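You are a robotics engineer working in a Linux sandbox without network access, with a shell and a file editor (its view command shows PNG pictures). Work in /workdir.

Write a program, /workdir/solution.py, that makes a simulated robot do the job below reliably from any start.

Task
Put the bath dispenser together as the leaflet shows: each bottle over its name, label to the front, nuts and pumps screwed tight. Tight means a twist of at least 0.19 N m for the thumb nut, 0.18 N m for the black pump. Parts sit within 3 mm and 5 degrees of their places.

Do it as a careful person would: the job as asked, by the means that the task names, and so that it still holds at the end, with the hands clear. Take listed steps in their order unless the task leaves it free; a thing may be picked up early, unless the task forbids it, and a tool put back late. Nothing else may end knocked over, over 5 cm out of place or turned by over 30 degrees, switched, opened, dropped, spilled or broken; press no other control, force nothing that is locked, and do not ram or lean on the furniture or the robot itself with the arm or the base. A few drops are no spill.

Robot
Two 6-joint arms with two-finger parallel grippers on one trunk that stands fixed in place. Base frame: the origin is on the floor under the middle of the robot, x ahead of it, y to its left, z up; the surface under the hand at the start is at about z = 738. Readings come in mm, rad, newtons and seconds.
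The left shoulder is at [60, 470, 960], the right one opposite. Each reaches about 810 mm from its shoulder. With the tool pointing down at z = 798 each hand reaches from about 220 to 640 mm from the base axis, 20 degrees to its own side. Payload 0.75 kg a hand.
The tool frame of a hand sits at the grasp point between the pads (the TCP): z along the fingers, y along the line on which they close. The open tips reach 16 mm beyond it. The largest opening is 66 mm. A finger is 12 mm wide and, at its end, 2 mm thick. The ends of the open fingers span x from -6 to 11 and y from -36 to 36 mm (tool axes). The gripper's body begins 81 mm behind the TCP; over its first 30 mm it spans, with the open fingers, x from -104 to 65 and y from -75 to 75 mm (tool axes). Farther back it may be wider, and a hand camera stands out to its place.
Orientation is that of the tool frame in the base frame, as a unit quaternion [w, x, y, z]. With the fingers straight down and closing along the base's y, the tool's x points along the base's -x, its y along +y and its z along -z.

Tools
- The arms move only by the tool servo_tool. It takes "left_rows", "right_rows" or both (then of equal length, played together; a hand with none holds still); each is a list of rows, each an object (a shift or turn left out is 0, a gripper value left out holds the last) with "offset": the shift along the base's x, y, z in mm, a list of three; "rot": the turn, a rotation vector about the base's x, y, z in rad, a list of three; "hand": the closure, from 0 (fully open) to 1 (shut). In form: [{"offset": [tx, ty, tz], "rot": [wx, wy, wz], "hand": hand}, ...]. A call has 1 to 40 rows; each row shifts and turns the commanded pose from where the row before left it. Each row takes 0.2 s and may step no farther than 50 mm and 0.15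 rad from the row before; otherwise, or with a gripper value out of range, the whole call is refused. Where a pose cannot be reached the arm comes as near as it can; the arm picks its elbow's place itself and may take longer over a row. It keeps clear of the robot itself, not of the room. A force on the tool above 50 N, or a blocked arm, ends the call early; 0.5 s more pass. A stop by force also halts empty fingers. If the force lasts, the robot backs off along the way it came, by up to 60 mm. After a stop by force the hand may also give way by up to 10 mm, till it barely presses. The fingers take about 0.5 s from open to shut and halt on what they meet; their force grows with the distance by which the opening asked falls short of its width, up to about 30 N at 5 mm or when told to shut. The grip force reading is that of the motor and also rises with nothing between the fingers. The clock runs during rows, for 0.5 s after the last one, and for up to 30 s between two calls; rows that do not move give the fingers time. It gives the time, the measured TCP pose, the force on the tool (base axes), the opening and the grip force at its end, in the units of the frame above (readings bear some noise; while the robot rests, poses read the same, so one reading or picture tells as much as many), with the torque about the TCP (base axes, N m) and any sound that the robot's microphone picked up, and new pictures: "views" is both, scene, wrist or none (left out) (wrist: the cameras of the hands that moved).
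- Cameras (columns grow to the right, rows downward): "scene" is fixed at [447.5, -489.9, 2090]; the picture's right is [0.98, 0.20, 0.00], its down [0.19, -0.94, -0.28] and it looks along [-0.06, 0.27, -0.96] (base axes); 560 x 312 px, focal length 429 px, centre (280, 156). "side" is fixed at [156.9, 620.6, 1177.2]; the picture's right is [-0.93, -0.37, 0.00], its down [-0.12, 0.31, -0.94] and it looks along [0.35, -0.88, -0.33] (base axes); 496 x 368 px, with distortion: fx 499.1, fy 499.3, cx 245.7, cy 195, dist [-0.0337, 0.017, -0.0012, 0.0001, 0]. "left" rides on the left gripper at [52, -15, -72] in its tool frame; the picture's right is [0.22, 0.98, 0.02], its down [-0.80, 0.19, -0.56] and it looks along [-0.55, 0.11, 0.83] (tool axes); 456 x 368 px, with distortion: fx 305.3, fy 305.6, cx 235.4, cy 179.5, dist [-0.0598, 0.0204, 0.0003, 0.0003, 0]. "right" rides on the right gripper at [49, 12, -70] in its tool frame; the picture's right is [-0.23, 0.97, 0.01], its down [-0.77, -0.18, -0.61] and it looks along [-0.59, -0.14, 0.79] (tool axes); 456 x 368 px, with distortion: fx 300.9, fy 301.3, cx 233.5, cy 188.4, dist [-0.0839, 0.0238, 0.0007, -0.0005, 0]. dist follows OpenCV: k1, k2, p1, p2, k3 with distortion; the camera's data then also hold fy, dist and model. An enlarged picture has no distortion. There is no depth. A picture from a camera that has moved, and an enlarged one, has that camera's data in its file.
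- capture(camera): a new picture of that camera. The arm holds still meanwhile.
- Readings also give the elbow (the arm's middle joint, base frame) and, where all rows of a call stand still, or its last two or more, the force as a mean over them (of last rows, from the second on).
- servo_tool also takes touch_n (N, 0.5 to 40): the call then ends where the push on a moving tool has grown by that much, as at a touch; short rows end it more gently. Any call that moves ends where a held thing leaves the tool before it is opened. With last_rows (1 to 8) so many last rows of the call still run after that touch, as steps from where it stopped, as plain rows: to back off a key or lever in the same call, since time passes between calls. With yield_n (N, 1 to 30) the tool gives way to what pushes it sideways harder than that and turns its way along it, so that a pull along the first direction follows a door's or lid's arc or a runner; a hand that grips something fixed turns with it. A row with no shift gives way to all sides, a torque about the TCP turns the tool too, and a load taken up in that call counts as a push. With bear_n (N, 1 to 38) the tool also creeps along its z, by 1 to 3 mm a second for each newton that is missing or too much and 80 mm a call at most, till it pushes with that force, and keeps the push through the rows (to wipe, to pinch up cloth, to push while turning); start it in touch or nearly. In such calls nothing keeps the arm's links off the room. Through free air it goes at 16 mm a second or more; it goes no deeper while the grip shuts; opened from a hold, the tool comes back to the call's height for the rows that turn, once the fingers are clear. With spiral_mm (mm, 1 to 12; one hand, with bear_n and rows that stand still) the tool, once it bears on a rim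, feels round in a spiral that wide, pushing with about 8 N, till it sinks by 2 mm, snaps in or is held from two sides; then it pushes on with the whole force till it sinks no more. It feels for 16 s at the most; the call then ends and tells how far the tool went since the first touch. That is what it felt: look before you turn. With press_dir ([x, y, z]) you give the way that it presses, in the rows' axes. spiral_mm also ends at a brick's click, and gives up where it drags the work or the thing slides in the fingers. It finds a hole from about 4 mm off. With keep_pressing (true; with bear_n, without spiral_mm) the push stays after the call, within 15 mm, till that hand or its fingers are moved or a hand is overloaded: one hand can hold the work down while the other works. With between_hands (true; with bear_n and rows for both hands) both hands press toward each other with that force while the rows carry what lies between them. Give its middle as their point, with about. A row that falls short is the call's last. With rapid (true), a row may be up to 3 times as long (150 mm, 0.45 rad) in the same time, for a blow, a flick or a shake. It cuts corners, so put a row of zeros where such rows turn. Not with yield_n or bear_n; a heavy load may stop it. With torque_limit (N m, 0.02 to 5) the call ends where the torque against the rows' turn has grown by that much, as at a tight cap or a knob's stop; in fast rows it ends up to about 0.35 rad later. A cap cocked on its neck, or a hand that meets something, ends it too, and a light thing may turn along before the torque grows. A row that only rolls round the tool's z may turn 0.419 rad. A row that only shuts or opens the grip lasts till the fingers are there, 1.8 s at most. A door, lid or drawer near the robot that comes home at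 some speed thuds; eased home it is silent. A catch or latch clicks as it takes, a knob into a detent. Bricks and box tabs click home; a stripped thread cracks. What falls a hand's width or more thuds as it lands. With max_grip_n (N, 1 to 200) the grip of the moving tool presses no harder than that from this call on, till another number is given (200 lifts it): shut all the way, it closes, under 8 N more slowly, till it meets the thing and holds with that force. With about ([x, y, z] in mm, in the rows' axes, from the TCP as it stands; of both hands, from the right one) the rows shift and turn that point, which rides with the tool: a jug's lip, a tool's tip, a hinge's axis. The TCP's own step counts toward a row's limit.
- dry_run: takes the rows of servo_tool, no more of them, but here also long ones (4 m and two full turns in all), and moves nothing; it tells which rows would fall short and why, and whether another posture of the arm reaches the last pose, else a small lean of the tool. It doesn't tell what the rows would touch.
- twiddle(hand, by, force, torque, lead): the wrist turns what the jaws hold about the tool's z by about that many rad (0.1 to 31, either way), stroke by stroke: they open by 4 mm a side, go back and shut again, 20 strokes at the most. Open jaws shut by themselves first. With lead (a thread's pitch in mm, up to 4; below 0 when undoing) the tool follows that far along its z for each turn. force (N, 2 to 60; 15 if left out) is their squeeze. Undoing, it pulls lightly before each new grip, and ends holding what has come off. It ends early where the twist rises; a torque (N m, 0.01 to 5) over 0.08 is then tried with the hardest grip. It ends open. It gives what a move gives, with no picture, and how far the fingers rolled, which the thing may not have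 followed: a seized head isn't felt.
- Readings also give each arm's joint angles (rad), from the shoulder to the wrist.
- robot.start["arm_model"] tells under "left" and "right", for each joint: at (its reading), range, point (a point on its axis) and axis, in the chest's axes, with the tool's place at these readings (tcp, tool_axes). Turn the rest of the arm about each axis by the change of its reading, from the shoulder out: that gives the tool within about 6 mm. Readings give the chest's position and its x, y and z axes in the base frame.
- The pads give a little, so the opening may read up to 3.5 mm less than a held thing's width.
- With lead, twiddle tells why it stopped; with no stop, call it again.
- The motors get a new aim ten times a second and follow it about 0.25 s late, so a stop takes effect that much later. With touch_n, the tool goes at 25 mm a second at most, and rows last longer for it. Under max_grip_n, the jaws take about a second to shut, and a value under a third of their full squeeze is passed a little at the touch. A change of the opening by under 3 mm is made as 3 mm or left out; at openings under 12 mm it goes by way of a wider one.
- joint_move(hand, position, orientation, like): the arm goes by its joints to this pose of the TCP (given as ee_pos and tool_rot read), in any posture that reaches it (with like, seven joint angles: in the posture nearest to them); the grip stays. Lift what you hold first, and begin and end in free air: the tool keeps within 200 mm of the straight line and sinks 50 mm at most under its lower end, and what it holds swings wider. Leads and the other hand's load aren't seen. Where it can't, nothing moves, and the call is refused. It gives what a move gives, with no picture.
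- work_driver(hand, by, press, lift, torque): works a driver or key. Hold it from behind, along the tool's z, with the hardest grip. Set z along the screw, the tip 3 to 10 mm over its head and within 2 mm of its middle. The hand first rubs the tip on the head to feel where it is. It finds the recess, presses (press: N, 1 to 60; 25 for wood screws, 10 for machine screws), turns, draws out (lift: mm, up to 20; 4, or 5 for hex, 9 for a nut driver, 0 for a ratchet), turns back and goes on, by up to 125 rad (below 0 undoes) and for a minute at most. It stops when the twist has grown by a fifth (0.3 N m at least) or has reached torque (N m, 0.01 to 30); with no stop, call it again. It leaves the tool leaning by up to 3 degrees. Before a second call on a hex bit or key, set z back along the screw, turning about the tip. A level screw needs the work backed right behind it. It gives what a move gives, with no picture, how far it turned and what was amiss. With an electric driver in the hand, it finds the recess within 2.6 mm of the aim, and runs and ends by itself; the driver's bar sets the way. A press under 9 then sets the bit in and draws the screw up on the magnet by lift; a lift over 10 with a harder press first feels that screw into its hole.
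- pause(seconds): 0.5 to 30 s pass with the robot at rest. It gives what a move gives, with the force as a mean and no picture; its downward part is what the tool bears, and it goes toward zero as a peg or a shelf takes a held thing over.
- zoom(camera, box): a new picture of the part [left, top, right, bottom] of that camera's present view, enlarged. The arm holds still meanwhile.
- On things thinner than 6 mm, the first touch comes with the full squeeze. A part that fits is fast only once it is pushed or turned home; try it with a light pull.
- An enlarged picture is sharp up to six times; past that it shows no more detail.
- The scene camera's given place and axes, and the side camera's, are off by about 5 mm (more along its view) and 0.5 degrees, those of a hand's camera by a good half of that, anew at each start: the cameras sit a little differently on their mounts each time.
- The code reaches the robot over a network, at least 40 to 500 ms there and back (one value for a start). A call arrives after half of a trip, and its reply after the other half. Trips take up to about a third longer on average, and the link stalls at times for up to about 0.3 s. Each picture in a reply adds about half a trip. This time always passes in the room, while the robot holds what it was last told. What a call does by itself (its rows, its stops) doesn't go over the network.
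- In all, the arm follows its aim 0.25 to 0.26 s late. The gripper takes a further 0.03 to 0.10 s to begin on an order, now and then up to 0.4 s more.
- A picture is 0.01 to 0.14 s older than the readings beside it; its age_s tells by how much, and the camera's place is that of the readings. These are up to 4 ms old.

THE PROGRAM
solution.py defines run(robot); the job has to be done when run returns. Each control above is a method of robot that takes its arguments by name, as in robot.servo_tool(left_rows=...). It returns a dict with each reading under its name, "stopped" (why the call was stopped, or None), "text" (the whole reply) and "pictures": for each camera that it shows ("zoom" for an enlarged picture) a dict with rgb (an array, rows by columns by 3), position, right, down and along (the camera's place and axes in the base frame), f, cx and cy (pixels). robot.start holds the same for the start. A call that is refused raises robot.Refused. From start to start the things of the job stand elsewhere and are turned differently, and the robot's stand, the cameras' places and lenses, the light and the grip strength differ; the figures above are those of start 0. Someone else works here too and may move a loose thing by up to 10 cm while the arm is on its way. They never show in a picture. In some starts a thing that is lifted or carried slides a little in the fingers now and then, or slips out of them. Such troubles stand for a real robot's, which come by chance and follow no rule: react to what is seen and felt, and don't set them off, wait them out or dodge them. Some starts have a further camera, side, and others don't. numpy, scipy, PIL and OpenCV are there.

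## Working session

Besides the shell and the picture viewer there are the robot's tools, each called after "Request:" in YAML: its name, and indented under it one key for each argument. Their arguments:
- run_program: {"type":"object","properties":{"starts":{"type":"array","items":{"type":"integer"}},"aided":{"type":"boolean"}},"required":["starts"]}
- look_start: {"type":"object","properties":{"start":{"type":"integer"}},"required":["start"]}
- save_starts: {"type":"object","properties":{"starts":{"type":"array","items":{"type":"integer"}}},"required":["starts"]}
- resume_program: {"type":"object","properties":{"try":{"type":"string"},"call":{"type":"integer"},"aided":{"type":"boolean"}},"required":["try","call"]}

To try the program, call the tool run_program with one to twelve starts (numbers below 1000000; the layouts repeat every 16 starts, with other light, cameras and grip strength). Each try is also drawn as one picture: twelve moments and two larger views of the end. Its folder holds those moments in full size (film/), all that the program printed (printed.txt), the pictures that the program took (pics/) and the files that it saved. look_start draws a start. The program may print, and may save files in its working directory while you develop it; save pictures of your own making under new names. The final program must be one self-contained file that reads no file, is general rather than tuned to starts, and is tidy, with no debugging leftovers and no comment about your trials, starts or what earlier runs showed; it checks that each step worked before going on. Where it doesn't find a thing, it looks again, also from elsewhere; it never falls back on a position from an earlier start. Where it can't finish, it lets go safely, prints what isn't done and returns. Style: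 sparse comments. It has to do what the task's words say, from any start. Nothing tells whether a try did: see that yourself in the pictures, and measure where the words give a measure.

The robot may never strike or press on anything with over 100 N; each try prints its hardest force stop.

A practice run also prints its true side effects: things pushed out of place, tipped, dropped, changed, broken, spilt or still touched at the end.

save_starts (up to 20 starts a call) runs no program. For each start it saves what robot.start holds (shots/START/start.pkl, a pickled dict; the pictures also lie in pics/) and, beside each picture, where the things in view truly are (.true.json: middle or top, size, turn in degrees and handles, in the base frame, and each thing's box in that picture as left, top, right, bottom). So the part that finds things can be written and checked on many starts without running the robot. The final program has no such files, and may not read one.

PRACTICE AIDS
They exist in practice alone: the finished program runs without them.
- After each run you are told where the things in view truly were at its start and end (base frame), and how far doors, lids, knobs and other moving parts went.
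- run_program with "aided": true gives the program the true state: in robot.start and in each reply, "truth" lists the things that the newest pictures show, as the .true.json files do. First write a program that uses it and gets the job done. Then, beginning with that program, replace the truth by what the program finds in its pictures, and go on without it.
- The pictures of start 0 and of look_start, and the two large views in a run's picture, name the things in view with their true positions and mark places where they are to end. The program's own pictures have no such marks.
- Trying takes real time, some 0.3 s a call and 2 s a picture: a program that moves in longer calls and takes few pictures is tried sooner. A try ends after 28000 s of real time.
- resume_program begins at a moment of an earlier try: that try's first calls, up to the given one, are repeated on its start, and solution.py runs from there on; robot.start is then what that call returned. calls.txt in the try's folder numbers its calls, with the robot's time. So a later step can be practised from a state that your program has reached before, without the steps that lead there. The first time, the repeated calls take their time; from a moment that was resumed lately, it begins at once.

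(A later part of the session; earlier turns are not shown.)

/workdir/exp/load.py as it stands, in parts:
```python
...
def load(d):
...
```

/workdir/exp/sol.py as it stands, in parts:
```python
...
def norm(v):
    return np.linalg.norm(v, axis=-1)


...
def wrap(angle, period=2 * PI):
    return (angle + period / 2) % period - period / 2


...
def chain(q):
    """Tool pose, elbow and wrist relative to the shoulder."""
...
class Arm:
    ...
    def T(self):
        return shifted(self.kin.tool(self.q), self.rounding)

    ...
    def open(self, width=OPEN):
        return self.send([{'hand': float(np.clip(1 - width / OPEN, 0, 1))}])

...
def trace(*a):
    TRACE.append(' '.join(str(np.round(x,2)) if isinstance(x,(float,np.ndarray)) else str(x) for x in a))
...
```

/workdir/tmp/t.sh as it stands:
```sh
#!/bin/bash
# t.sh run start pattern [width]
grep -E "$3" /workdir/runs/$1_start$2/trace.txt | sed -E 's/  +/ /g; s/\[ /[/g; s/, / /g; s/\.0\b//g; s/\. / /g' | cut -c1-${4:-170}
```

View /workdir/tmp/m.png

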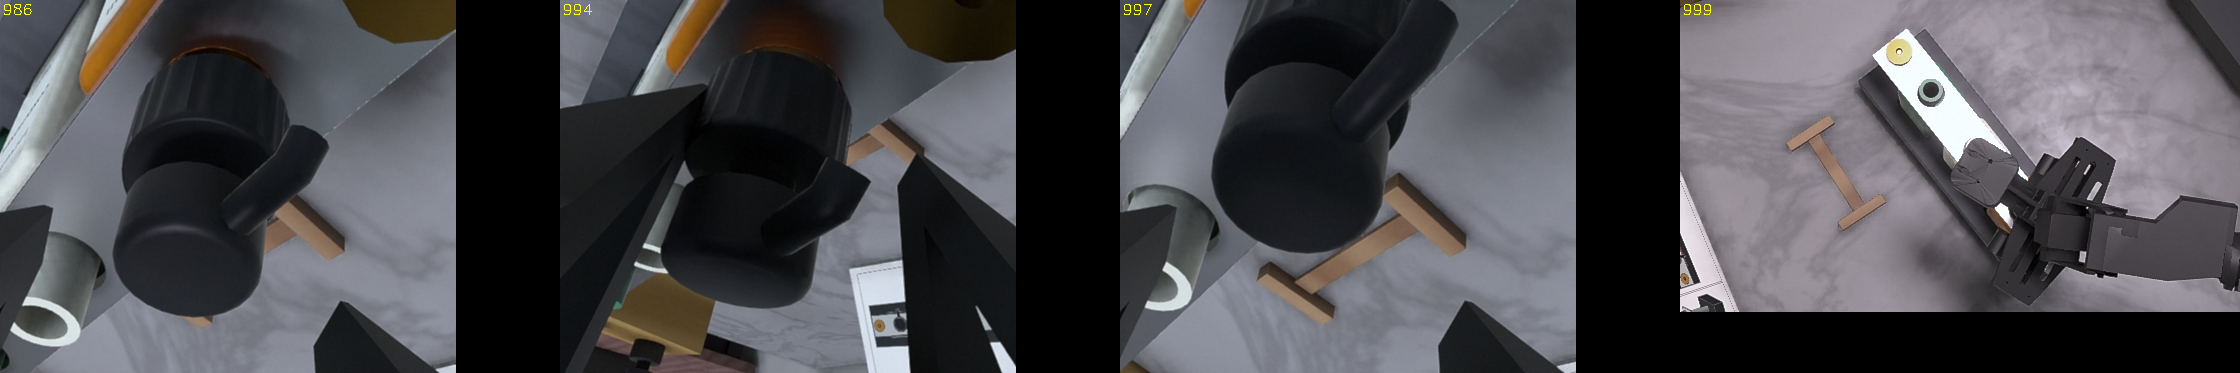

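```bash
cd /workdir && cat > tmp/st4.py <<'E'
import sys,glob; sys.path[:0]=['/workdir/exp','/workdir/tmp']
from sol import *
A=[]
for d in sorted(glob.glob('/workdir/runs/%s_start*'%sys.argv[1])):
    L=pickle.load(open(d+'/log.pkl','rb'))
    for l in open(d+'/trace.txt'):
        s=l.split()
        if len(s)>9 and s[2]=='stroke':
            n=int(s[0]); h=s[4]; e=L[n-1]; k=n-2
            while L[k]['name']!='servo_tool' or L[k]['args'].get(h+'_rows',[{}])[0].get('hand')!=1.0: k-=1
            b=L[k]['r']; sd=1 if h=='right' else -1
            def get(r):
                q=np.array(r[h+'_joint angles'])[[0,1,3,4,5,6]]*[sd,1,1,sd,1,sd]; T=chain(q)[0]; M=np.array(r[h+'_ft_torque'])
                P=np.array(r[h+'_ee_pos']); tr=[t for t in r.get('truth',[]) if t['name'].endswith(s[3]) and norm((t['centre']-P)[:2])<25]
                return q,T,M[2],-M@T[:3,2],tr[0]['yaw'] if tr else np.nan
            q0,T0,z0,t0,y0=get(b); q1,T1,z1,t1,y1=get(e['r']); st=e['r']['stopped']
            A.append(dict(d=d[-2:],n=n,kind=s[3],ang=float(s[5]),span=float(s[7]),lim=float(s[8]),row=int(st.split()[3]) if st else 0,lean=np.degrees(np.arccos(-T0[2,2])),z0=z0,t0=t0,z1=z1,t1=t1,true=wrap(y0-y1-float(s[5]),360)+float(s[5]),w0=b[h+'_grip_width'],w1=e['r'][h+'_grip_width']))
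pickle.dump(A,open('/workdir/tmp/strokes.pkl','wb'))
if __name__=='__main__':
  for a in A:
    if eval(sys.argv[2],a.copy()): print('{d} {n} {kind} a{ang:.0f} true{true:.0f} row{row} lean{lean:.0f} z {z0:.2f}>{z1:.2f} t {t0:.2f}>{t1:.2f} w {w0} {w1}'.format(**a))
E
python3 tmp/st4.py 025 "lim>.2 and (row==0 and t1>.14 or row>12)"
```

```text
38 917 nut a21 true12 row0 lean18 z 0.07>0.57 t -0.06>0.51 w 22.8 22.0
38 937 nut a10 true1 row21 lean19 z -0.05>-0.03 t 0.05>0.04 w 23.2 22.2
38 1077 pump a21 true20 row0 lean7 z -0.01>0.62 t 0.00>0.58 w 29.2 29.2
38 1097 pump a21 true20 row0 lean7 z -0.02>0.65 t -0.04>0.63 w 29.2 29.2
43 847 nut a23 true24 row39 lean20 z 0.12>0.03 t 0.05>0.03 w 24.0 24.0
43 864 nut a21 true14 row0 lean19 z -0.07>0.66 t 0.04>0.62 w 23.7 23.1
45 801 nut a17 true17 row31 lean1 z -0.02>0.02 t -0.02>0.02 w 25.2 25.2
47 551 nut a22 true0 row38 lean1 z -0.04>0.02 t -0.04>0.02 w 22.8 21.2
47 696 nut a22 true1 row37 lean1 z -0.04>0.02 t -0.04>0.03 w 22.8 21.2
47 844 pump a5 true0 row13 lean15 z -0.02>0.01 t -0.04>0.04 w 28.0 27.6
47 860 pump a22 true0 row39 lean16 z 0.02>0.02 t -0.03>0.06 w 28.4 27.6
47 1015 pump a23 true13 row0 lean23 z 0.07>0.46 t 0.03>0.32 w 28.4 28.4
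47 1034 pump a22 true0 row0 lean24 z 0.06>0.60 t 0.02>0.52 w 28.4 28.0
47 1043 pump a15 true0 row28 lean23 z 0.03>0.04 t 0.02>0.07 w 28.4 28.0
47 1062 pump a23 true0 row0 lean24 z -0.05>0.35 t 0.01>0.32 w 28.0 28.4
47 1072 pump a6 true0 row16 lean21 z 0.12>0.21 t 0.05>0.10 w 27.6 27.2
47 1204 pump a14 true1 row28 lean13 z 0.01>0.01 t 0.08>0.06 w 28.4 28.0
51 641 nut a23 true5 row0 lean22 z 0.11>0.45 t 0.07>0.31 w 23.6 23.2
51 671 nut a22 true1 row0 lean22 z 0.02>0.36 t 0.02>0.38 w 23.9 22.8
51 687 nut a6 true0 row14 lean23 z -0.13>-0.02 t -0.13>0.03 w 23.0 22.4
51 697 nut a23 true1 row0 lean21 z -0.05>0.42 t 0.04>0.35 w 24.1 22.6
51 715 nut a8 true0 row17 lean23 z -0.07>-0.05 t -0.10>0.04 w 23.0 22.6
51 722 nut a24 true0 row0 lean21 z 0.02>0.41 t -0.08>0.28 w 24.1 22.4
51 740 nut a9 true0 row16 lean23 z -0.07>0.00 t 0.01>0.04 w 23.4 22.4
51 750 nut a24 true0 row0 lean21 z 0.07>0.15 t -0.01>0.14 w 24.1 22.4
51 894 nut a22 true1 row0 lean5 z 0.00>0.33 t -0.03>0.36 w 24.1 22.4
51 918 nut a23 true1 row0 lean5 z -0.01>0.26 t -0.04>0.24 w 24.1 22.4
51 944 nut a23 true1 row0 lean5 z 0.02>0.25 t 0.03>0.25 w 24.1 22.4
51 1117 pump a12 true0 row23 lean33 z 0.25>0.36 t 0.04>0.10 w 29.6 30.2
51 1248 pump a22 true1 row0 lean19 z -0.14>0.43 t -0.01>0.49 w 29.8 29.6
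53 576 nut a12 true1 row22 lean18 z -0.11>0.00 t -0.07>-0.05 w 23.0 21.9
53 706 nut a12 true2 row24 lean4 z 0.03>-0.07 t 0.01>-0.04 w 23.0 21.9
53 715 nut a22 true0 row38 lean4 z -0.02>-0.04 t -0.01>-0.01 w 23.5 21.9
53 841 pump a12 true11 row21 lean15 z 0.03>0.02 t 0.05>0.04 w 29.0 29.0
53 850 pump a23 true3 row0 lean15 z -0.04>0.33 t 0.00>0.27 w 28.5 29.0
53 860 pump a10 true0 row23 lean12 z 0.03>0.03 t 0.02>0.07 w 29.2 28.5
53 922 pump a23 true1 row0 lean33 z 0.02>0.55 t 0.09>0.30 w 29.4 29.2
53 952 pump a23 true1 row0 lean33 z -0.10>0.57 t -0.08>0.33 w 29.2 28.8
53 965 pump a23 true1 row37 lean32 z 0.02>0.16 t 0.00>-0.04 w 29.2 29.0
53 1061 pump a10 true10 row21 lean4 z 0.03>0.02 t -0.00>0.02 w 27.8 27.8
53 1217 pump a23 true15 row0 lean4 z -0.02>0.38 t 0.01>0.35 w 29.2 29.2
53 1235 pump a7 true1 row16 lean4 z -0.03>0.01 t -0.01>-0.02 w 29.0 28.3
55 673 nut a22 true12 row0 lean19 z 0.09>0.44 t -0.01>0.45 w 24.2 24.5
55 839 nut a24 true23 row0 lean4 z 0.09>0.25 t 0.06>0.23 w 24.0 24.0
55 1114 pump a4 true0 row13 lean29 z 0.04>0.30 t 0.09>0.13 w 30.2 30.2
55 1362 pump a11 true11 row19 lean33 z -0.05>0.02 t -0.04>0.05 w 29.8 29.8
55 1372 pump a8 true8 row17 lean32 z 0.00>0.02 t 0.05>0.03 w 30.2 30.2
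55 1519 pump a4 true2 row13 lean23 z 0.05>0.10 t -0.06>-0.02 w 30.2 30.2
```

```bash
cd /workdir && python3 tmp/st4.py "02[35]" "0" && python3 - <<'E'
import pickle,numpy as np
A=pickle.load(open('tmp/strokes.pkl','rb'))
for kind in 'nut','pump':
  for lo,hi in (0,10),(10,25),(25,50):
    F=[a for i,a in enumerate(A[:-3]) if a['kind']==kind and lo<=a['lean']<hi and a['row']==0 and abs(a['true']-a['ang'])<8 and A[i+1]['true']+A[i+2]['true']>60 and A[i+2]['n']-a['n']<40]
    t=np.array([a['t1'] for a in F]); z=np.array([a['z1'] for a in F]); c=np.cos(np.radians([a['lean'] for a in F]))
    print(kind,lo,len(F),'t',np.percentile(t,[0,50,95,100]).round(2),'z',np.percentile(z,[0,50,95,100]).round(2),'min',np.minimum(z,t/c).max().round(2),'t0',np.percentile([a['t0'] for a in F],[0,50,100]).round(2))
print([ (a['d'],a['n'],a['kind'],round(a['t0'],2),round(a['lean'])) for a in A if a['t0']>.13])
print([ (a['d'],a['n'],a['kind'],a['ang'],round(a['true'])) for a in A if a['lim']<.2 and abs(a['true']-a['ang'])>12])
E
```

```text
nut 0 166 t [-0.05  0.04  0.09  0.12] z [-0.04  0.04  0.09  0.12] min 0.12 t0 [-0.08  0.    0.08]
nut 10 146 t [-0.21 -0.05  0.05  0.15] z [-0.1   0.13  0.19  0.21] min 0.13 t0 [-0.16 -0.    0.07]
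nut 25 31 t [-0.15 -0.08 -0.01  0.01] z [0.03 0.1  0.13 0.15] min 0.01 t0 [-0.05  0.02  0.08]
pump 0 48 t [-0.06  0.04  0.08  0.63] z [-0.03  0.06  0.12  0.65] min 0.64 t0 [-0.08 -0.    0.07]
pump 10 53 t [-0.14  0.    0.08  0.16] z [-0.02  0.11  0.18  0.21] min 0.09 t0 [-0.09  0.01  0.09]
pump 25 81 t [-0.13 -0.02  0.06  0.11] z [-0.08  0.16  0.23  0.26] min 0.14 t0 [-0.16 -0.    0.16]
[('43', 1269, 'pump', np.float64(0.13), 35), ('45', 924, 'pump', np.float64(0.16), 37), ('51', 1257, 'pump', np.float64(0.45), 12), ('51', 1266, 'pump', np.float64(0.18), 12), ('51', 1275, 'pump', np.float64(0.16), 11), ('55', 695, 'nut', np.float64(0.14), 19)]
[('39', 727, 'nut', 23.0, 9), ('39', 766, 'nut', 37.0, 8), ('39', 1533, 'pump', 87.0, 43), ('39', 1551, 'pump', 14.0, 0), ('43', 1642, 'pump', 105.0, 70), ('51', 615, 'nut', 110.0, 97), ('51', 623, 'nut', 36.0, 13), ('51', 868, 'nut', 92.0, 76), ('53', 698, 'nut', 130.0, 117)]
```

```bash
cd /workdir && python3 - <<'E'
import pickle,numpy as np
for d,ns in ('025_start38',(917,1077,1087,1097)),('025_start43',(864,)),('025_start47',(551,696,1034)),('025_start55',(673,)),('023_start45',(483,490,497)):
    L=pickle.load(open(f'runs/{d}/log.pkl','rb'))
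    for n in ns:
        a=L[n-1]['args']; R=np.array([r['rot'] for r in a.get('left_rows') or a['right_rows']])*1000
        print(d[-2:],n,len(R),(L[n-1]['r']['stopped'] or '')[11:17],*[str(x.round().astype(int).tolist()).replace(',','') for x in (*R[:4],R[-3],R[-1],R.sum(0))])
E
```

```text
38 917 39  [1 -2 -4] [3 -3 -8] [4 -5 -12] [4 -5 -12] [0 -1 -12] [0 0 -4] [20 -26 -438]
38 1077 39  [4 4 -4] [-5 -5 -8] [-8 -8 -12] [-6 -6 -12] [0 0 -12] [0 0 -4] [-7 -24 -436]
38 1087 39 row 5  [0 1 -6] [0 0 -8] [0 0 -12] [0 0 -12] [0 0 -12] [0 0 -4] [7 -9 -438]
38 1097 39  [4 3 -2] [4 3 -8] [0 0 -12] [0 0 -12] [2 2 -12] [1 1 -4] [29 14 -435]
43 864 39  [1 7 -3] [-6 -7 -8] [-9 -11 -12] [-2 -3 -12] [0 0 -12] [0 0 -4] [6 -3 -438]
47 551 39 row 38 [0 -1 -8] [0 -1 -8] [1 0 -12] [1 0 -12] [0 -1 -12] [0 0 -4] [-4 -22 -441]
47 696 39 row 37 [-1 2 -4] [-3 3 -8] [-4 5 -12] [-4 4 -12] [0 -1 -12] [0 0 -4] [-21 16 -436]
47 1034 39  [-3 -3 -3] [0 0 -8] [0 0 -12] [0 0 -12] [0 0 -12] [0 0 -4] [-20 13 -441]
55 673 39  [-3 -3 -2] [0 0 -8] [0 0 -12] [0 -1 -12] [0 -1 -12] [0 0 -4] [2 -23 -434]
45 483 32 row 4  [-16 -20 -37] [3 0 -70] [2 3 -103] [5 0 -105] [2 2 -105] [1 1 -35] [107 27 -3141]
45 490 40 row 11 [-7 -7 -8] [-14 -14 -8] [0 -2 -12] [1 -1 -12] [1 0 -12] [0 0 -4] [-4 -22 -455]
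45 497 40 row 10 [-7 -6 -4] [-14 -13 -8] [-2 -3 -12] [1 0 -12] [1 0 -12] [0 0 -4] [-5 -22 -451]
```

```bash
cd /workdir; tmp/t.sh 025 36 'LEG|LOW|HAUL|TROUBLE|WEIGHT|REFOUND|SEATED|!!' 132 | sed -E 's/!! stopped in (row [0-9]+).*passed its.*/F \1/' | awk '/ F row/{printf "%s:F%s ",$1,$5; next}{print}' | head -56
```

```text
109 122 LEG bottle left lean 15 w 51.04 [0 0 88.03] [512.69 313.5 745.49] [499.35 36.87 760.39] tilt [0 0.] margin 8
120 159 WEIGHT 7.79 7.05 30.67
122 159 LOW None
133 180 SEATED bottle [-0.9 -0.3 0.3 -0.9 1.1 -0 ]
155 206 LEG bottle left lean 10 w 51.04 [0 0 87.62] [567.59 248.61 745.48] [308.8 -42.65 744.2 ] tilt [0 0.] margin 8
167 228 WEIGHT 13.96 8 13.94
168 230 WEIGHT 9.11 8 25.59
170 230 LOW 32
171:F4 172:F8 173:F9 174:F15 174 241 TROUBLE in carry the arm was stopped on its way
174 241 LOW 6
180 249 SEATED bottle [0.6 -1 7.3 0.1 -0.5 -0 ]
185 253 TROUBLE the arm was stopped on its way
207 288 REFOUND bottle 0.66 3 [572.97 238.62 817.91] 0 1.56
216 324 LEG bottle left lean 15 w 51.04 [0 0 88.03] [570.73 242.56 745.82] [308.8 -42.65 744.2 ] tilt [0 0.] margin 8
227 339 WEIGHT 15.23 8 11.13
228 341 WEIGHT 11.23 8 21.56
230 341 LOW 32
231:F4 232:F8 233:F10 234:F18 234 353 TROUBLE in carry the arm was stopped on its way
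234 353 LOW 6
235:F6 236:F10 237:F14 238:F27 238 368 TROUBLE the arm was stopped on its way
265 409 REFOUND bottle 0.6 3 [540.22 239.87 818.07] 0 1.72
269 428 LEG bottle left lean 0 w 51.04 [0 0 86.71] [544.15 242.19 745.94] [308.8 -42.65 744.2 ] tilt [0 0.] margin 8
281 445 WEIGHT 13.45 8 17.35
282 447 WEIGHT 9.45 8 29.62
284 447 LOW 30
285:F4 286:F7 287:F8 287 453 TROUBLE in carry the arm was stopped on its way
287 453 LOW 6
288:F6 289:F6 290:F11 290 460 TROUBLE the arm was stopped on its way
317 501 REFOUND bottle 0.63 3 [521.39 235.99 818.11] 0 1.75
321 520 LEG bottle left lean 0 w 51.04 [0 0 86.71] [525.35 238.31 745.92] [308.8 -42.65 744.2 ] tilt [0 0.] margin 8
332 536 WEIGHT 7.68 8 28.75
334 536 LOW 28
341 550 SEATED bottle [0.5 -0.1 0.9 0.1 0.1 -0.2]
346 554 LEG bottle right lean 20 w 51.04 [0 0 88.41] [307.74 -42 744.24] [509.71 -35.93 760.54] tilt [0 0.] margin 8
358 578 WEIGHT 6.77 8 26.88
360 578 LOW 18
372 596 SEATED bottle [1.1 -0.9 -0.4 -0.5 -0.5 -0.1]
393 611 LEG bottle left lean 10 w 51.04 [0 0 87.62] [400.09 34.17 745.48] [331.2 -17.35 744.2 ] tilt [0 0.] margin 8
405 634 WEIGHT 13.71 8 12.61
406 636 WEIGHT 9.7 8 25.83
408 636 LOW 8
409:F7 410:F9 411:F22 412:F23 412 652 TROUBLE in carry the arm was stopped on its way
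412 652 LOW 6
413:F6 414:F6 414 655 TROUBLE the arm was stopped on its way
442 708 REFOUND bottle 0.58 3 [371.57 15.55 817.78] 0 1.43
446 726 LEG bottle left lean 10 w 51.04 [0 0 87.62] [367.28 14.55 745.62] [331.2 -17.35 744.2 ] tilt [0 0.] margin 8
457 741 WEIGHT 13.66 8 11.91
458 743 WEIGHT 6.5 8 34.62
460 743 LOW 4
467 753 SEATED bottle [-0.1 0.7 1.2 0 0.4 -0.1]
472 757 LEG bottle right lean -5 w 51.04 [0 0 87.18] [329.14 -16.7 744.27] [520.14 -108.68 760.41] tilt [0 0.] margin 8
486 784 WEIGHT 13.77 8 17.48
487 785 WEIGHT 10.28 8 26.52
489 785 LOW 18
490:F5 491 790 !! stopped in row 10 (right hand): the held thing left the tool; the commanded pose is now the measured one | 
491 790 TROUBLE in carry the bottle slid through the fingers
```

```bash
cd /workdir && ls && wc -l src/* && cat src/f_arm.py
```

```text
build.py
dev.sh
exp
pics
runs
shots
solution.py
src
start0
tmp
   164 src/a_geom.py
   242 src/b_camera.py
   154 src/c_shapes.py
    64 src/d_vision.py
   257 src/e_find.py
   262 src/f_arm.py
   411 src/g_plan.py
   100 src/h_cell.py
   251 src/i_hand.py
   203 src/j_job.py
  2108 total
# ---------------------------------------------------------------- one arm

OPEN, TIP, PAD_X, REACH = 66.0, 16.0, 2.5, 595.0
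SHOULDER_JOINT, SHOULDER_STRENGTH = np.eye(6)[1], 12.45  # N m
STIRS = 2, 3.2, 4.4, 5.6, 7, 8.5, 10
FINGER = np.array([[[x, y, z] for x in np.linspace(*xs, 5) for y in ys]
                   for z, xs, ys in ((TIP, (-3, 8), (0, 2)), (-50, (-28, 28), (6, 31)))])


def balls(xs, ys, zs, radius):
    return [[x, y, z, radius] for x in xs for y in ys for z in zs]


HAND_BALLS = np.array(
    balls((-12, 15), np.linspace(-64, 64, 9), (-87,), 14) + balls((0,), (0,), range(-115, -221, -21), 33)
    + balls((-92,), (-12, 12), (-118,), 16) + balls((-70, -45), (-12, 12), (-128,), 16)
    + balls((42, 56), (-14, 0, 14), (-80,), 14))


def fingers(width, shares=(0, 1)):
    one = np.concatenate([FINGER[0] + s * (FINGER[1] - FINGER[0]) for s in shares]) + Y * width / 2
    return np.array([one, one * (1, -1, 1)])


def between(a, b, share):
    return pose(a[:3, 3] + share * (b - a)[:3, 3], rot(share * rotvec(b @ inv(a))) @ a[:3, :3])


class Arm:
    """Moves by true poses, making up for the sag and the friction of the joints."""

    def __init__(self, cell, name):
        self.cell, self.robot, self.name, self.side = cell, cell.robot, name, 1 if name == 'right' else -1
        start = self.robot.start
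        self.kin = Kinematics(np.array([60, -470.0 * self.side, 960]))
        self.held = self.grip = None
        self.play = np.zeros(6)
        self.read(start)
        self.optics = start['pictures'][name]
        self.lens = inv(self.kin.as_read(self.q)) @ View(self.optics).given

    def read(self, reply):
        angles = np.array(reply[self.name + '_joint angles'])
        self.q = angles[[0, 1, 3, 4, 5, 6]] * [self.side, 1, 1, self.side, 1, self.side]
        self.rounding = reply[self.name + '_ee_pos'] - self.kin.as_read(self.q)[:3, 3]
        self.width = reply[self.name + '_grip_width']
        self.force = np.array(reply[self.name + '_contact_force'])
        self.torque = np.array(reply[self.name + '_ft_torque'])
        if self.held:
            self.held.T = self.T @ self.grip

    @property
    def T(self):
        return shifted(self.kin.tool(self.q), self.rounding)

    def wrist(self, T):
        return T[:3, 3] - HAND * T[:3, 2] - self.kin.base[:3, 3]

    def solve(self, T, margin=0.0):
        """Joint angles for a pose, or None."""
        if norm(self.wrist(T)) > REACH - 50 * margin:
            return None
        q = self.kin.joints(T)
        return q if within_limits(q, margin) else None

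    def midway(self, a, b, share):
        """The tool's pose on the straight way between two postures, turned the way round that the joints allow."""
        A, B, rough = self.kin.tool(a), self.kin.tool(b), (b - a) @ (1, 0, 0, 0, 0, -1)
        turn = rough + wrap(twist_of(B @ inv(A)) - rough)
        T = between(A, turned(B, -Z * turn, B[:3, 3]), share)
        return turned(T, Z * turn * share, T[:3, 3])

    def pulled_in(self, T, reach=REACH):
        wrist = self.wrist(T)
        excess = norm(wrist[:2]) - np.sqrt(max(reach ** 2 - wrist[2] ** 2, 0))
        return shifted(T, -level(heading(wrist)) * max(excess, 0))

    def leaned_in(self, T, reach):
        for _ in range(12):
            wrist = self.wrist(T)
            if norm(wrist) > reach:
                T = turned(T, 0.025 * np.cross(level(heading(wrist)), Z), T[:3, 3])
        return self.pulled_in(T, reach)

    def moment(self, T, load=None):
        """The moment of the arm's weight, and of a load's, about the shoulder."""
        q = self.kin.joints(T)
        far_end = 1.13 * T[:3, 2] + (load.weight * (load.place - self.kin.shoulder) / 1000 if load else 0)
        return 6.86 * np.sin(q[1] + 0.169) + 4.19 * np.sin(q[1] + q[2]) + far_end @ level(q[0])

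    def strain(self, T, load=None):
        """By how much the shoulder may be too weak to rise from this pose with its load."""
        load = load or self.held and self.held.at(T @ self.grip)
        return max(self.moment(T, load) - SHOULDER_STRENGTH, 0.0) if load and load.weight else 0.0

    def weigh(self):
        """The weight of a load that the shoulder has just lifted against its friction."""
        effort = np.cross(self.wrist(self.T), self.force) @ np.cross(Z, level(self.q[0]))
        return (effort - 380 * self.moment(self.T)) / (1.35 * self.lever())

    def spared(self, T):
        """The pose, tipped a little about the load if a strained shoulder would have to rise for it."""
        for _ in range(12 if self.strain(self.T) else 0):
            if self.kin.joints(T)[1] < self.q[1]:
                T = turned(T, 0.004 * np.cross(Z, level(self.q[0])), (T @ self.grip)[:3, 3])
        return T

    def eased(self, path):
        """The path, pulled in so that a strained shoulder only sinks along it."""
        eased = [path[-1]]
        for q in path[-2::-1]:
            while q[1] > eased[-1][1] and self.strain(self.kin.tool(q)):
                q = self.kin.joints(shifted(self.kin.tool(q), -3 * level(q[0])))
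            eased.append(q)
        return eased[::-1]

    def body(self, q, width):
        """Balls (x, y, z, radius) that cover the fingers, the hand and the forearm."""
        T, elbow, wrist = chain(q + self.kin.bent(q))
        pads = fingers(width, (0, 0.06, 0.13, 0.22, 0.33, 0.47, 0.62, 0.8, 1)).reshape(-1, 3)
        centres = np.r_[apply(T, np.r_[pads, HAND_BALLS[:, :3]]), np.linspace(wrist, elbow, 10)]
        return np.c_[apply(self.kin.base, centres), np.r_[np.zeros(len(pads)), HAND_BALLS[:, 3], np.full(10, 30)]]

    def bulk(self, q):
        """Balls that cover the whole arm."""
        body = self.body(q, self.width)
        return np.r_[body, np.linspace(body[-1] + (0, 0, 0, 25), np.r_[self.kin.shoulder, 55], 8)]

    def aim(self, q):
        return q - [0, 0.015 * np.sin(q[1] + BEND) + 0.006, 0.008, 0, 0, 0] + self.play

    def send(self, rows, **options):
        width = self.width
        for first in range(0, len(rows), 40):
            reply = self.robot.servo_tool(**{self.name + '_rows': rows[first:first + 40]}, **options)
            for arm in self.cell.arms.values():
                arm.read(reply)
            if 'out of reach' in reply['text']:
                reply['stopped'] = reply['stopped'] or 'out of reach'
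            if reply['stopped']:
                self.play = self.play + self.q - self.aim(self.q)
                break
        if self.held and self.width < 3:
            lost, self.held = self.held, None
            raise Failed(f'the {lost.kind} slipped out of the fingers')
        if self.held and self.width < width - 8:
            raise Failed(f'the {self.held.kind} slid through the fingers')
        return reply

    def rows(self, aims, stride=1):
        poses, rows = [self.kin.as_read(q) for q in aims], []
        for a, b in zip(poses, poses[1:]):
            shift, turn = (b - a)[:3, 3], rotvec(b @ inv(a))
            parts = int(max(norm(shift) / 49, norm(turn) / 0.148) / stride) + 1
            rows += [{'offset': (shift / parts).tolist(), 'rot': (turn / parts).tolist()} for _ in range(parts)]
        return rows

    def follow(self, path, pace=1.0, **options):
        """Goes through a list of joint angles, gently at both ends; returns the last reply."""
        path = np.array([self.q] + list(path))
        poses = [self.kin.as_read(q) for q in path]
        folding = np.abs(np.diff(path[:, 2])) / np.clip(0.1 * path[1:, 2] - 0.02, 0.03, 0.2)
        run = np.cumsum([0] + [max(norm((b - a)[:3, 3]) / 32, norm(rotvec(b @ inv(a))) / 0.105, fold, 1e-6)
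                               for a, b, fold in zip(poses, poses[1:], folding)])
        count = int(np.ceil(run[-1] / pace + np.clip(run[-1] / pace, 1, 2)))
        speeds = np.minimum(3, np.minimum(np.arange(count), np.arange(count)[::-1]) + 1)
        marks = np.cumsum(speeds) / speeds.sum() * run[-1]
        aims, last = [self.aim(self.q)], self.q
        friction = np.array([0.001, 0.00155 * abs(self.moment(poses[-1], self.held)), 0.005, 0.002, 0.002, 0.002])
        for q in np.array([np.interp(marks, run, column) for column in path.T]).T:
            self.play, last = np.clip(self.play + 16 * (q - last), -friction, friction), q
            aims.append(self.aim(q))
        if pace > 1:
            options['rapid'] = True
        return self.send(self.rows(aims, 3 if pace > 1 else 1), **options)

    def go(self, path, pace):
        """Goes through free air. Friction in the joints can pass for a push, so it goes on slower after a stop."""
        for tried in range(4):
            before = self.T
            if not self.follow(path, pace)['stopped']:
                return
            if tried and norm((self.T - before)[:3, 3]) < 4:
                break
            path, pace = path[np.argmin(norm(path - self.q)):], 0.45 * min(pace, 1)
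        raise Failed('the arm was stopped on its way')

    def line(self, a, b):
        count = int(max(norm((b - a)[:3, 3]) / 10, norm(rotvec(b @ inv(a))) / 0.08)) + 1
        return [self.kin.joints(self.pulled_in(between(a, b, (i + 1) / count))) for i in range(count)]

    def slide(self, T, pace=0.4):
        self.go(self.line(self.kin.tool(self.q), shifted(T, -self.rounding)), pace)

    def lever(self):
        return norm((self.T[:3, 3] - self.kin.shoulder)[:2])

    def raised(self, T, by):
        """The pose from which the shoulder alone lowers the tool to T."""
        return self.kin.tool(self.kin.joints(T) - SHOULDER_JOINT * by / self.lever())

    def settle(self, T, tolerance=1.0, points=((PAD_X, 0, TIP),), slack=1.5):
        """Corrects the pose till the given points of the tool are where T puts them."""
        wanted, owed, rise = T, 0.0, 0.0
        for tried in range(10):
            T, asked = self.spared(wanted), rise
            error = apply(T, points) - apply(self.T, points)
            aside, rise = max(norm(error[:, :2]).max(), 40 * norm(rotvec(T @ inv(self.T)))), error[:, 2].mean()
            trace('settle %.1f %.1f' % (aside, rise))  #D
            if max(aside / tolerance, abs(rise) / slack) < 1 + 0.08 * tried:
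                return
            owed = owed - rise if rise < 0.6 * asked < 0 else 0
            if owed > 14:
                self.play[1] += owed / self.lever()
                raise Failed('something is under the hand')
            self.slide(shifted(T, -Z * rise * (abs(rise) < 0.6 * slack)))

    def lower(self, z, press=9.0):
        """Sinks by the shoulder alone till the tool is at height z or bears on something."""
        owed = 0.0
        while owed < press and self.T[2, 3] > z:
            before = self.T[2, 3]
            step = np.clip(before - z + 1.5, 4, 8)
            self.follow([self.q + SHOULDER_JOINT * step / self.lever()], 0.2)
            owed = max(owed + step - before + self.T[2, 3], 0)
            trace('lower %.1f owed %.1f' % (self.T[2, 3] - z, owed), self.force)  #D
        self.play[1] += owed / self.lever()
        return self.T[2, 3] <= z

    def stir(self, z):
        """Slides a load that bears on a rim in widening circles, with the shoulder and elbow still, till it sinks to z."""
        start, joints = self.q, np.eye(6)[[0, 3, 4]]
        reach = [((self.kin.tool(start + 1e-3 * joint) - self.kin.tool(start)) @ self.grip)[:2, 3] / 1e-3 for joint in joints]
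        for radius in STIRS:
            circle = radius * level(np.linspace(0, 2.2 * PI, 14) + radius)[:, :2] @ np.linalg.pinv(reach) @ joints
            if self.send(self.rows(self.aim(start) + np.r_[0 * circle[:1], circle, 0 * circle[:1]]))['stopped']:
                return False
            trace('stir', radius, self.T[2, 3] - z, (self.T - self.kin.tool(start))[:2, 3])  #D
            if self.T[2, 3] <= z:
                break
        self.play = self.play + start - self.q
        return self.T[2, 3] <= z

    def shut(self):
        self.send([{'hand': 1.0}])

    def open(self, width=OPEN):
        return self.send([{'hand': float(np.clip(1 - width / OPEN, 0, 1))}])

    def picture(self, points=None, margin=12):
        """An undistorted picture, enlarged to the given points, with the fingers masked."""
        size = np.array(self.optics['rgb'].shape[1::-1], float)
        box = np.r_[0, 0, size]
        if points is not None:
            plain = View(self.optics)
            plain.T = self.T @ self.kin.mount @ self.lens
            box = plain.box_around(points, margin)
        view = View(self.robot.zoom(camera=self.name, box=box.tolist())['pictures']['zoom'], self)
        view.T = self.kin.camera(self.q, view.given)
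        for finger in fingers(self.width - 2, (-0.015, 1)):
            view.cover(apply(self.T, finger))
        return view
```

```bash
cd /workdir && cat src/i_hand.py
```

```text
# ---------------------------------------------------------------- handling parts

PLATE_ENDS = (-STUD_X, 0, 0), (STUD_X, 0, 0)
# For a part and what takes it: the heights above its seat at which it has to pass an edge, and the points that must fit.
ENTRIES = {
    ('bottle', 'stand'): [(SLAB_TOP - FLOOR, [(25, 25, 0), (-25, -25, 0)])],
    ('plate', 'stand'): [(FLOOR + NECK_TOP - POST_TOP, PLATE_ENDS), (STUD_TOP - POST_TOP, PLATE_ENDS)],
    ('nut', 'stand'): [(STUD_TOP - NUT_SET, [(0, 0, 0)])],
    ('pump', 'bottle'): [(NECK_TOP - PUMP_SET + TUBE, [(0, 0, -TUBE)]), (NECK_TOP - PUMP_SET, [(0, 0, 0)])],
    ('pump', 'block'): [(TUBE, [(0, 0, -TUBE)])]}
PECKS = np.r_[np.zeros((2, 3)), 1.5 * level(np.arange(5) * 0.8 * PI), 3 * level(np.arange(7) * 6 * PI / 7)]
SWINGS = 0.05, 0.12, 0.2, 0.3, 0.42, 0.56
LEAD, PACE = dict(nut=1.0, pump=2.8), dict(nut=1.0, pump=0.35)
STILL_LOOSE = dict(nut=NUT_SET - 3.5, pump=FLOOR + PUMP_SET - 2.7)
SNUG, TIGHT = 0.15, 0.26  # N m


class Handler(Cell):
    def host_of(self, part, T):
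        """The thing in or on which a part at this pose sits."""
        for kind, (x, y) in ('bottle', (9, 9)), ('stand', (140, 45)), ('block', (115, 35)):
            for thing in self.every(kind):
                u, v, w = np.abs(thing.local(T[:3, 3]))
                if u < x and v < y and w > 8 and (kind != 'bottle' or part.kind == 'pump'):
                    return thing
        return None

    def riders(self, thing):
        loose = self.besides(thing, *[arm.held for arm in self.arms.values()])
        return [rider for t in loose if self.host_of(t, t.T) is thing for rider in [t] + self.riders(t)]

    def locate(self, thing, views, spread=None, guesses=(), pivot=None, least=None):
        """Corrects the pose of a thing and its riders; tells whether the views show it there or at one of the guesses."""
        best, riders = None, self.riders(thing)
        if spread is None:
            spread, pivot = (STANDING, None) if tilt_of(thing.T) < 0.008 else (LOOSE, pose(thing.middle()))
            if spread is STANDING and thing.kind == 'bottle':
                spread = UNTURNED
        least = least or (0.33 if thing.kind == 'bottle' else 0.42)
        for T in [thing.T, *guesses]:
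            trial = thing.at(T)
            others = self.besides(thing, *riders) + [t.at(T @ inv(thing.T) @ t.T) for t in riders]
            share, count = fit(trial, views, others, spread, pivot)
            trace('  fit', thing.kind, share, count, rel(thing.T, trial.T))  #D
            if count > 25 and share > least:
                least, best = share + (0.065 if T is thing.T else 0.02), trial.T
            if least > 0.8:
                break
        trace('locate', thing.kind, least - 0.065, 'LOST' if best is None else rel(thing.T, best))  #D
        if best is not None:
            for rider in riders:
                rider.T = best @ inv(thing.T) @ rider.T
            thing.T = best
        return best is not None

    def look(self, arm, thing, margin=12, **options):
        points = thing.surface()
        views = [arm.picture(points, margin), self.from_above(points)]
        found = self.locate(thing, views, **options)
        if found and thing.kind == 'bottle':
            thing.signs += label_signs(thing, views, self.besides(thing))
        return found

    def look_at_load(self, arm):
        """Sees how the part sits in the fingers, where it may have slid or swung down."""
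        part, pivot = arm.held, arm.T @ pose((PAD_X, 0, TIP - 3))
        slides = [shifted(part.T, -Z * by) for by in (4, 8, 12, 17, 23, 30, 38)]
        slides = [T for T in slides if part.at(T).distance(pivot[None, :3, 3]) < 4]
        swings = [turned(part.T, by * pivot[:3, 1], pivot[:3, 3]) for by in np.outer(SWINGS, (-1, 1)).flat]
        if not self.look(arm, part, spread=IN_HAND, guesses=slides + swings, pivot=pivot):
            raise Failed(f'the {part.kind} does not sit well in the fingers')
        arm.grip = inv(arm.T) @ part.T

    def look_at_host(self, arm, host):
        if host.kind == 'bottle':
            self.look_at_host(arm, self.host_of(host, host.T))
        elif not self.look(arm, host, least=0.3):
            raise Failed(f'the {host.kind} has moved')

    def take(self, arm, grasp, part):
        self.travel(arm, backed_off(part.T @ grasp.T))
        arm.open(grasp.opening)
        for _ in range(2):
            if not self.look(arm, part):
                raise Failed(f'the {part.kind} is not where it was')
            T = part.T @ grasp.T
            if arm.T[2, 3] > T[2, 3] + 30:
                arm.slide(backed_off(T, 20))
        arm.settle(backed_off(T, 14 if grasp.in_hole else 8), 2, slack=4)
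        if apply(T, fingers(0))[..., 2].min() < self.table + 1.5:
            arm.settle(arm.raised(T, 4), 1.2, slack=2.5)
            arm.lower(T[2, 3] - 5, 3)
        else:
            arm.settle(T, 1.2)
        arm.shut()
        trace('gripped', part.kind, arm.width, grasp.width, rel(T, arm.T))  #D
        if abs(arm.width + 1.5 - grasp.width) > 5:
            raise Failed(f'the fingers missed the {part.kind}')
        arm.held, arm.grip = part, grasp.grip
        arm.grip[::2, 3] = (inv(arm.T) @ part.T)[::2, 3]

    def drag(self, arm, grasp, spot):
        part, rest = arm.held, self.every('rest')[0]
        pulled_along = spot @ inv(part.T) @ rest.T
        arm.slide(shifted(spot @ inv(arm.grip), Z), 0.15)
        self.let_go(arm)
        part.T = pose(np.r_[part.place[:2], spot[2, 3]], rot(Z * yaw_of(part.T)))
        if not self.look(arm, part, guesses=[turned(part.T, Z * by, (spot @ grasp.T)[:3, 3]) for by in (-0.04, 0.04)]):
            raise Failed('the plate did not follow')
        self.look(arm, rest, guesses=[pulled_along], least=0.3)

    def lift(self, arm, grasp):
        part, floor = arm.held, arm.T[2, 3]
        for _ in range(3):
            if part.kind == 'bottle' and arm.strain(arm.T):
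                trace('HAUL', arm.strain(arm.T), self.haul(arm))  #D
                arm.slide(shifted(arm.T, self.haul(arm) + 4 * Z), 0.3)
            top = shifted(arm.T, Z * (floor + grasp.lift + 2 - arm.T[2, 3]))
            arm.slide(top, 0.3)
            if part.kind != 'bottle':
                break
            weight = np.clip(arm.weigh(), part.weight, min(1.3 * part.weight, HEAVIEST))
            trace('WEIGHT', arm.weigh(), weight, arm.T[2, 3] - floor)  #D
            for bottle in self.every('bottle'):
                bottle.weight = weight
            if arm.T[2, 3] > floor + 0.53 * grasp.lift:
                break
            arm.play[1] += arm.kin.joints(top)[1] - arm.q[1]
        self.look_at_load(arm)

    def put(self, arm, grasp, spot):
        part, host = arm.held, self.host_of(arm.held, spot)
        entries = ENTRIES.get((part.kind, host.kind), []) if host else []
        seat = inv(host.T) @ spot if host else spot

        def tool(height):
            T = shifted(host.T @ seat if host else seat, Z * height) @ inv(arm.grip)
            for tip in 0, 0.02, 0.04, 0.06:
                tipped = turned(T, tip * np.cross(level(heading(arm.wrist(T))), Z), (T @ arm.grip)[:3, 3])
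                if arm.solve(tipped, -0.04) is not None:
                    return tipped
            if host:
                raise Failed(f'the {part.kind} cannot be set down as it is held')
            return shifted(spot @ inv(grasp.grip), Z * height)

        self.travel(arm, tool(grasp.lift + 4))
        for height, points in entries:
            for aside in PECKS:
                self.look_at_load(arm)
                self.look_at_host(arm, host)
                T = shifted(tool(height * part.scale), aside)
                arm.settle(arm.raised(T, 6), 0.8, apply(arm.grip, np.array(points) * part.scale), 2.5)
                passed = arm.lower(T[2, 3] - min(height / 2, 4))
                if not passed and part.kind == 'pump' and height < TUBE and arm.T[2, 3] < T[2, 3] + 4:
                    passed = arm.stir(T[2, 3] - 2.5)
                trace('PECK', part.kind, height, aside[:2], passed, rel(T @ arm.grip, part.T))  #D
                if passed:
                    break
                arm.slide(arm.spared(shifted(arm.T, 9 * Z)), 0.25)
            else:
                raise Failed(f'the {part.kind} does not go in')
            if height > TUBE:
                arm.slide(tool((height - TUBE + 14) * part.scale), 0.25)
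        if entries:
            if arm.T[2, 3] > tool(8)[2, 3]:
                arm.slide(arm.spared(tool(4)), 0.2)
        else:
            self.look_at_load(arm)
            arm.settle(arm.raised(tool(0), 14), 3, slack=4)
        arm.lower(tool(0)[2, 3] - 12, 6)
        trace('SEATED', part.kind, rel(tool(0) @ arm.grip, part.T))  #D
        resting = host.T @ seat if host else shifted(spot, (part.middle() - part.at(spot).middle()) * (X + Y))
        self.let_go(arm)
        caught, part.T = [part.T] * int(part.place[2] > resting[2, 3] + 3), resting
        if not self.look(arm, part, guesses=caught):
            raise Failed(f'the {part.kind} did not stay as it was put')

    def let_go(self, arm):
        arm.follow([arm.q])
        arm.held = None
        arm.open(arm.width + 16)
        arm.slide(backed_off(arm.T))

    def grip_round(self, arm, part, yaw, lean, views):
        """Takes a new grip on a seated nut or pump, from just above it; tells whether the fingers hold it well."""
        before = part.T
        views = views + [arm.picture(part.core())]
        if not self.locate(part, views, np.array([3, 3, 1, 0.0005, 0.0005, 0.2 * (part.kind == 'pump'), 0])):
            raise Failed(f'the {part.kind} has left its thread')
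        if norm((part.T - before)[:2, 3]) > 2.5:
            seen = part.T
            self.look_at_host(arm, self.host_of(part, before))
            part.T = seen
        grasp = round_grasp(part, yaw, lean)
        T = pose(part.place) @ grasp.T
        if arm.T[2, 3] > T[2, 3] + 20:
            arm.slide(backed_off(T, 5), 0.7)
        arm.settle(T, slack=1.2 if part.kind == 'nut' else 2)
        arm.shut()
        return abs(arm.width + 1.5 - grasp.width) < 4

    def stroke(self, arm, part, span, pace, limit):
        """Turns the gripped part clockwise; returns the angle, and whether the twist reached the limit."""
        start, centre = arm.kin.tool(arm.q), part.place

        def screwed(T, angle):
            return shifted(turned(T, -Z * angle, centre), -Z * LEAD[part.kind] * angle / (2 * PI))

        path = [arm.kin.joints(shifted(screwed(start, angle), -Z)) for angle in np.linspace(0, span, int(span / 0.08) + 2)[1:]]
        stop = arm.follow(path, pace, torque_limit=limit)['stopped']
        angle = wrap(yaw_of(start @ inv(arm.T)) - span / 2) + span / 2
        trace('stroke', part.kind, arm.name, '%.0f of %.0f' % (np.degrees(angle), np.degrees(span)), limit, bool(stop), 'tw', arm.torque[2], 'w', arm.width, arm.force, apply(arm.T @ inv(start), centre) - centre, 'z', self.stand.local(centre)[2])  #D
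        part.T = screwed(part.T, angle)
        return angle, 'torque' in (stop or '')

    def screw(self, part):
        """Runs the part down in long strokes, then tightens it in slow ones. Friction in the arm can pass for
        a twist, so that counts only when the part is down and when it is met again and again."""
        sweeps, opening = self.sweeps(part), round_grasp(part, 0, 0).opening
        arm, last, ended, views = None, None, 0.0, []
        slow, firm, total = 0, 0.0, 0.0
        for count in range(80):
            sweep, yaws = self.short_stroke(part, sweeps, last, count % 3 - 1) if slow else self.long_stroke(part, sweeps, arm)
            if part.kind == 'nut' and sweep is last:
                back = np.linspace(ended, yaws[0], int(abs(ended - yaws[0]) / 0.1) + 2)
                arm.go([arm.kin.joints(pose(part.place + 5 * Z) @ round_grasp(part, yaw, sweep.lean).T) for yaw in back], 2)
            else:
                if arm:
                    arm.slide(backed_off(arm.T), 0.7)
                arm, last = sweep.arm, sweep
                self.travel(arm, backed_off(pose(part.place) @ round_grasp(part, yaws[0], sweep.lean).T))
                if abs(arm.width - opening) > 3:
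                    arm.open(opening)
            if not self.grip_round(arm, part, yaws[0], sweep.lean, views):
                arm.open(opening)
                if not self.grip_round(arm, part, yaws[0], sweep.lean, []):
                    raise Failed(f'the fingers missed the {part.kind}')
            pace, limit = (0.115, TIGHT) if slow else (PACE[part.kind], SNUG)
            angle, met = self.stroke(arm, part, yaws[0] - yaws[-1], pace, limit)
            arm.open(opening)
            total, ended = total + angle, yaws[0] - angle
            down = self.stand.local(part.place)[2] < STILL_LOOSE[part.kind]
            firm = firm + 1 if slow and met and down else max(firm - 0.5, 0) * bool(slow)
            if firm >= 3 or total * LEAD[part.kind] > 2 * PI * 10:
                break
            slow = 3 if met and down else 1 if met and not slow and angle < 0.2 else max(slow - 1, 0)
            views = [arm.picture(part.core())]
        arm.slide(backed_off(arm.T))
        trace('SCREWED', part.kind, firm, total / 2 / PI, self.stand.local(part.place))  #D
        if firm < 3:
            raise Failed(f'the {part.kind} does not get tight')
```

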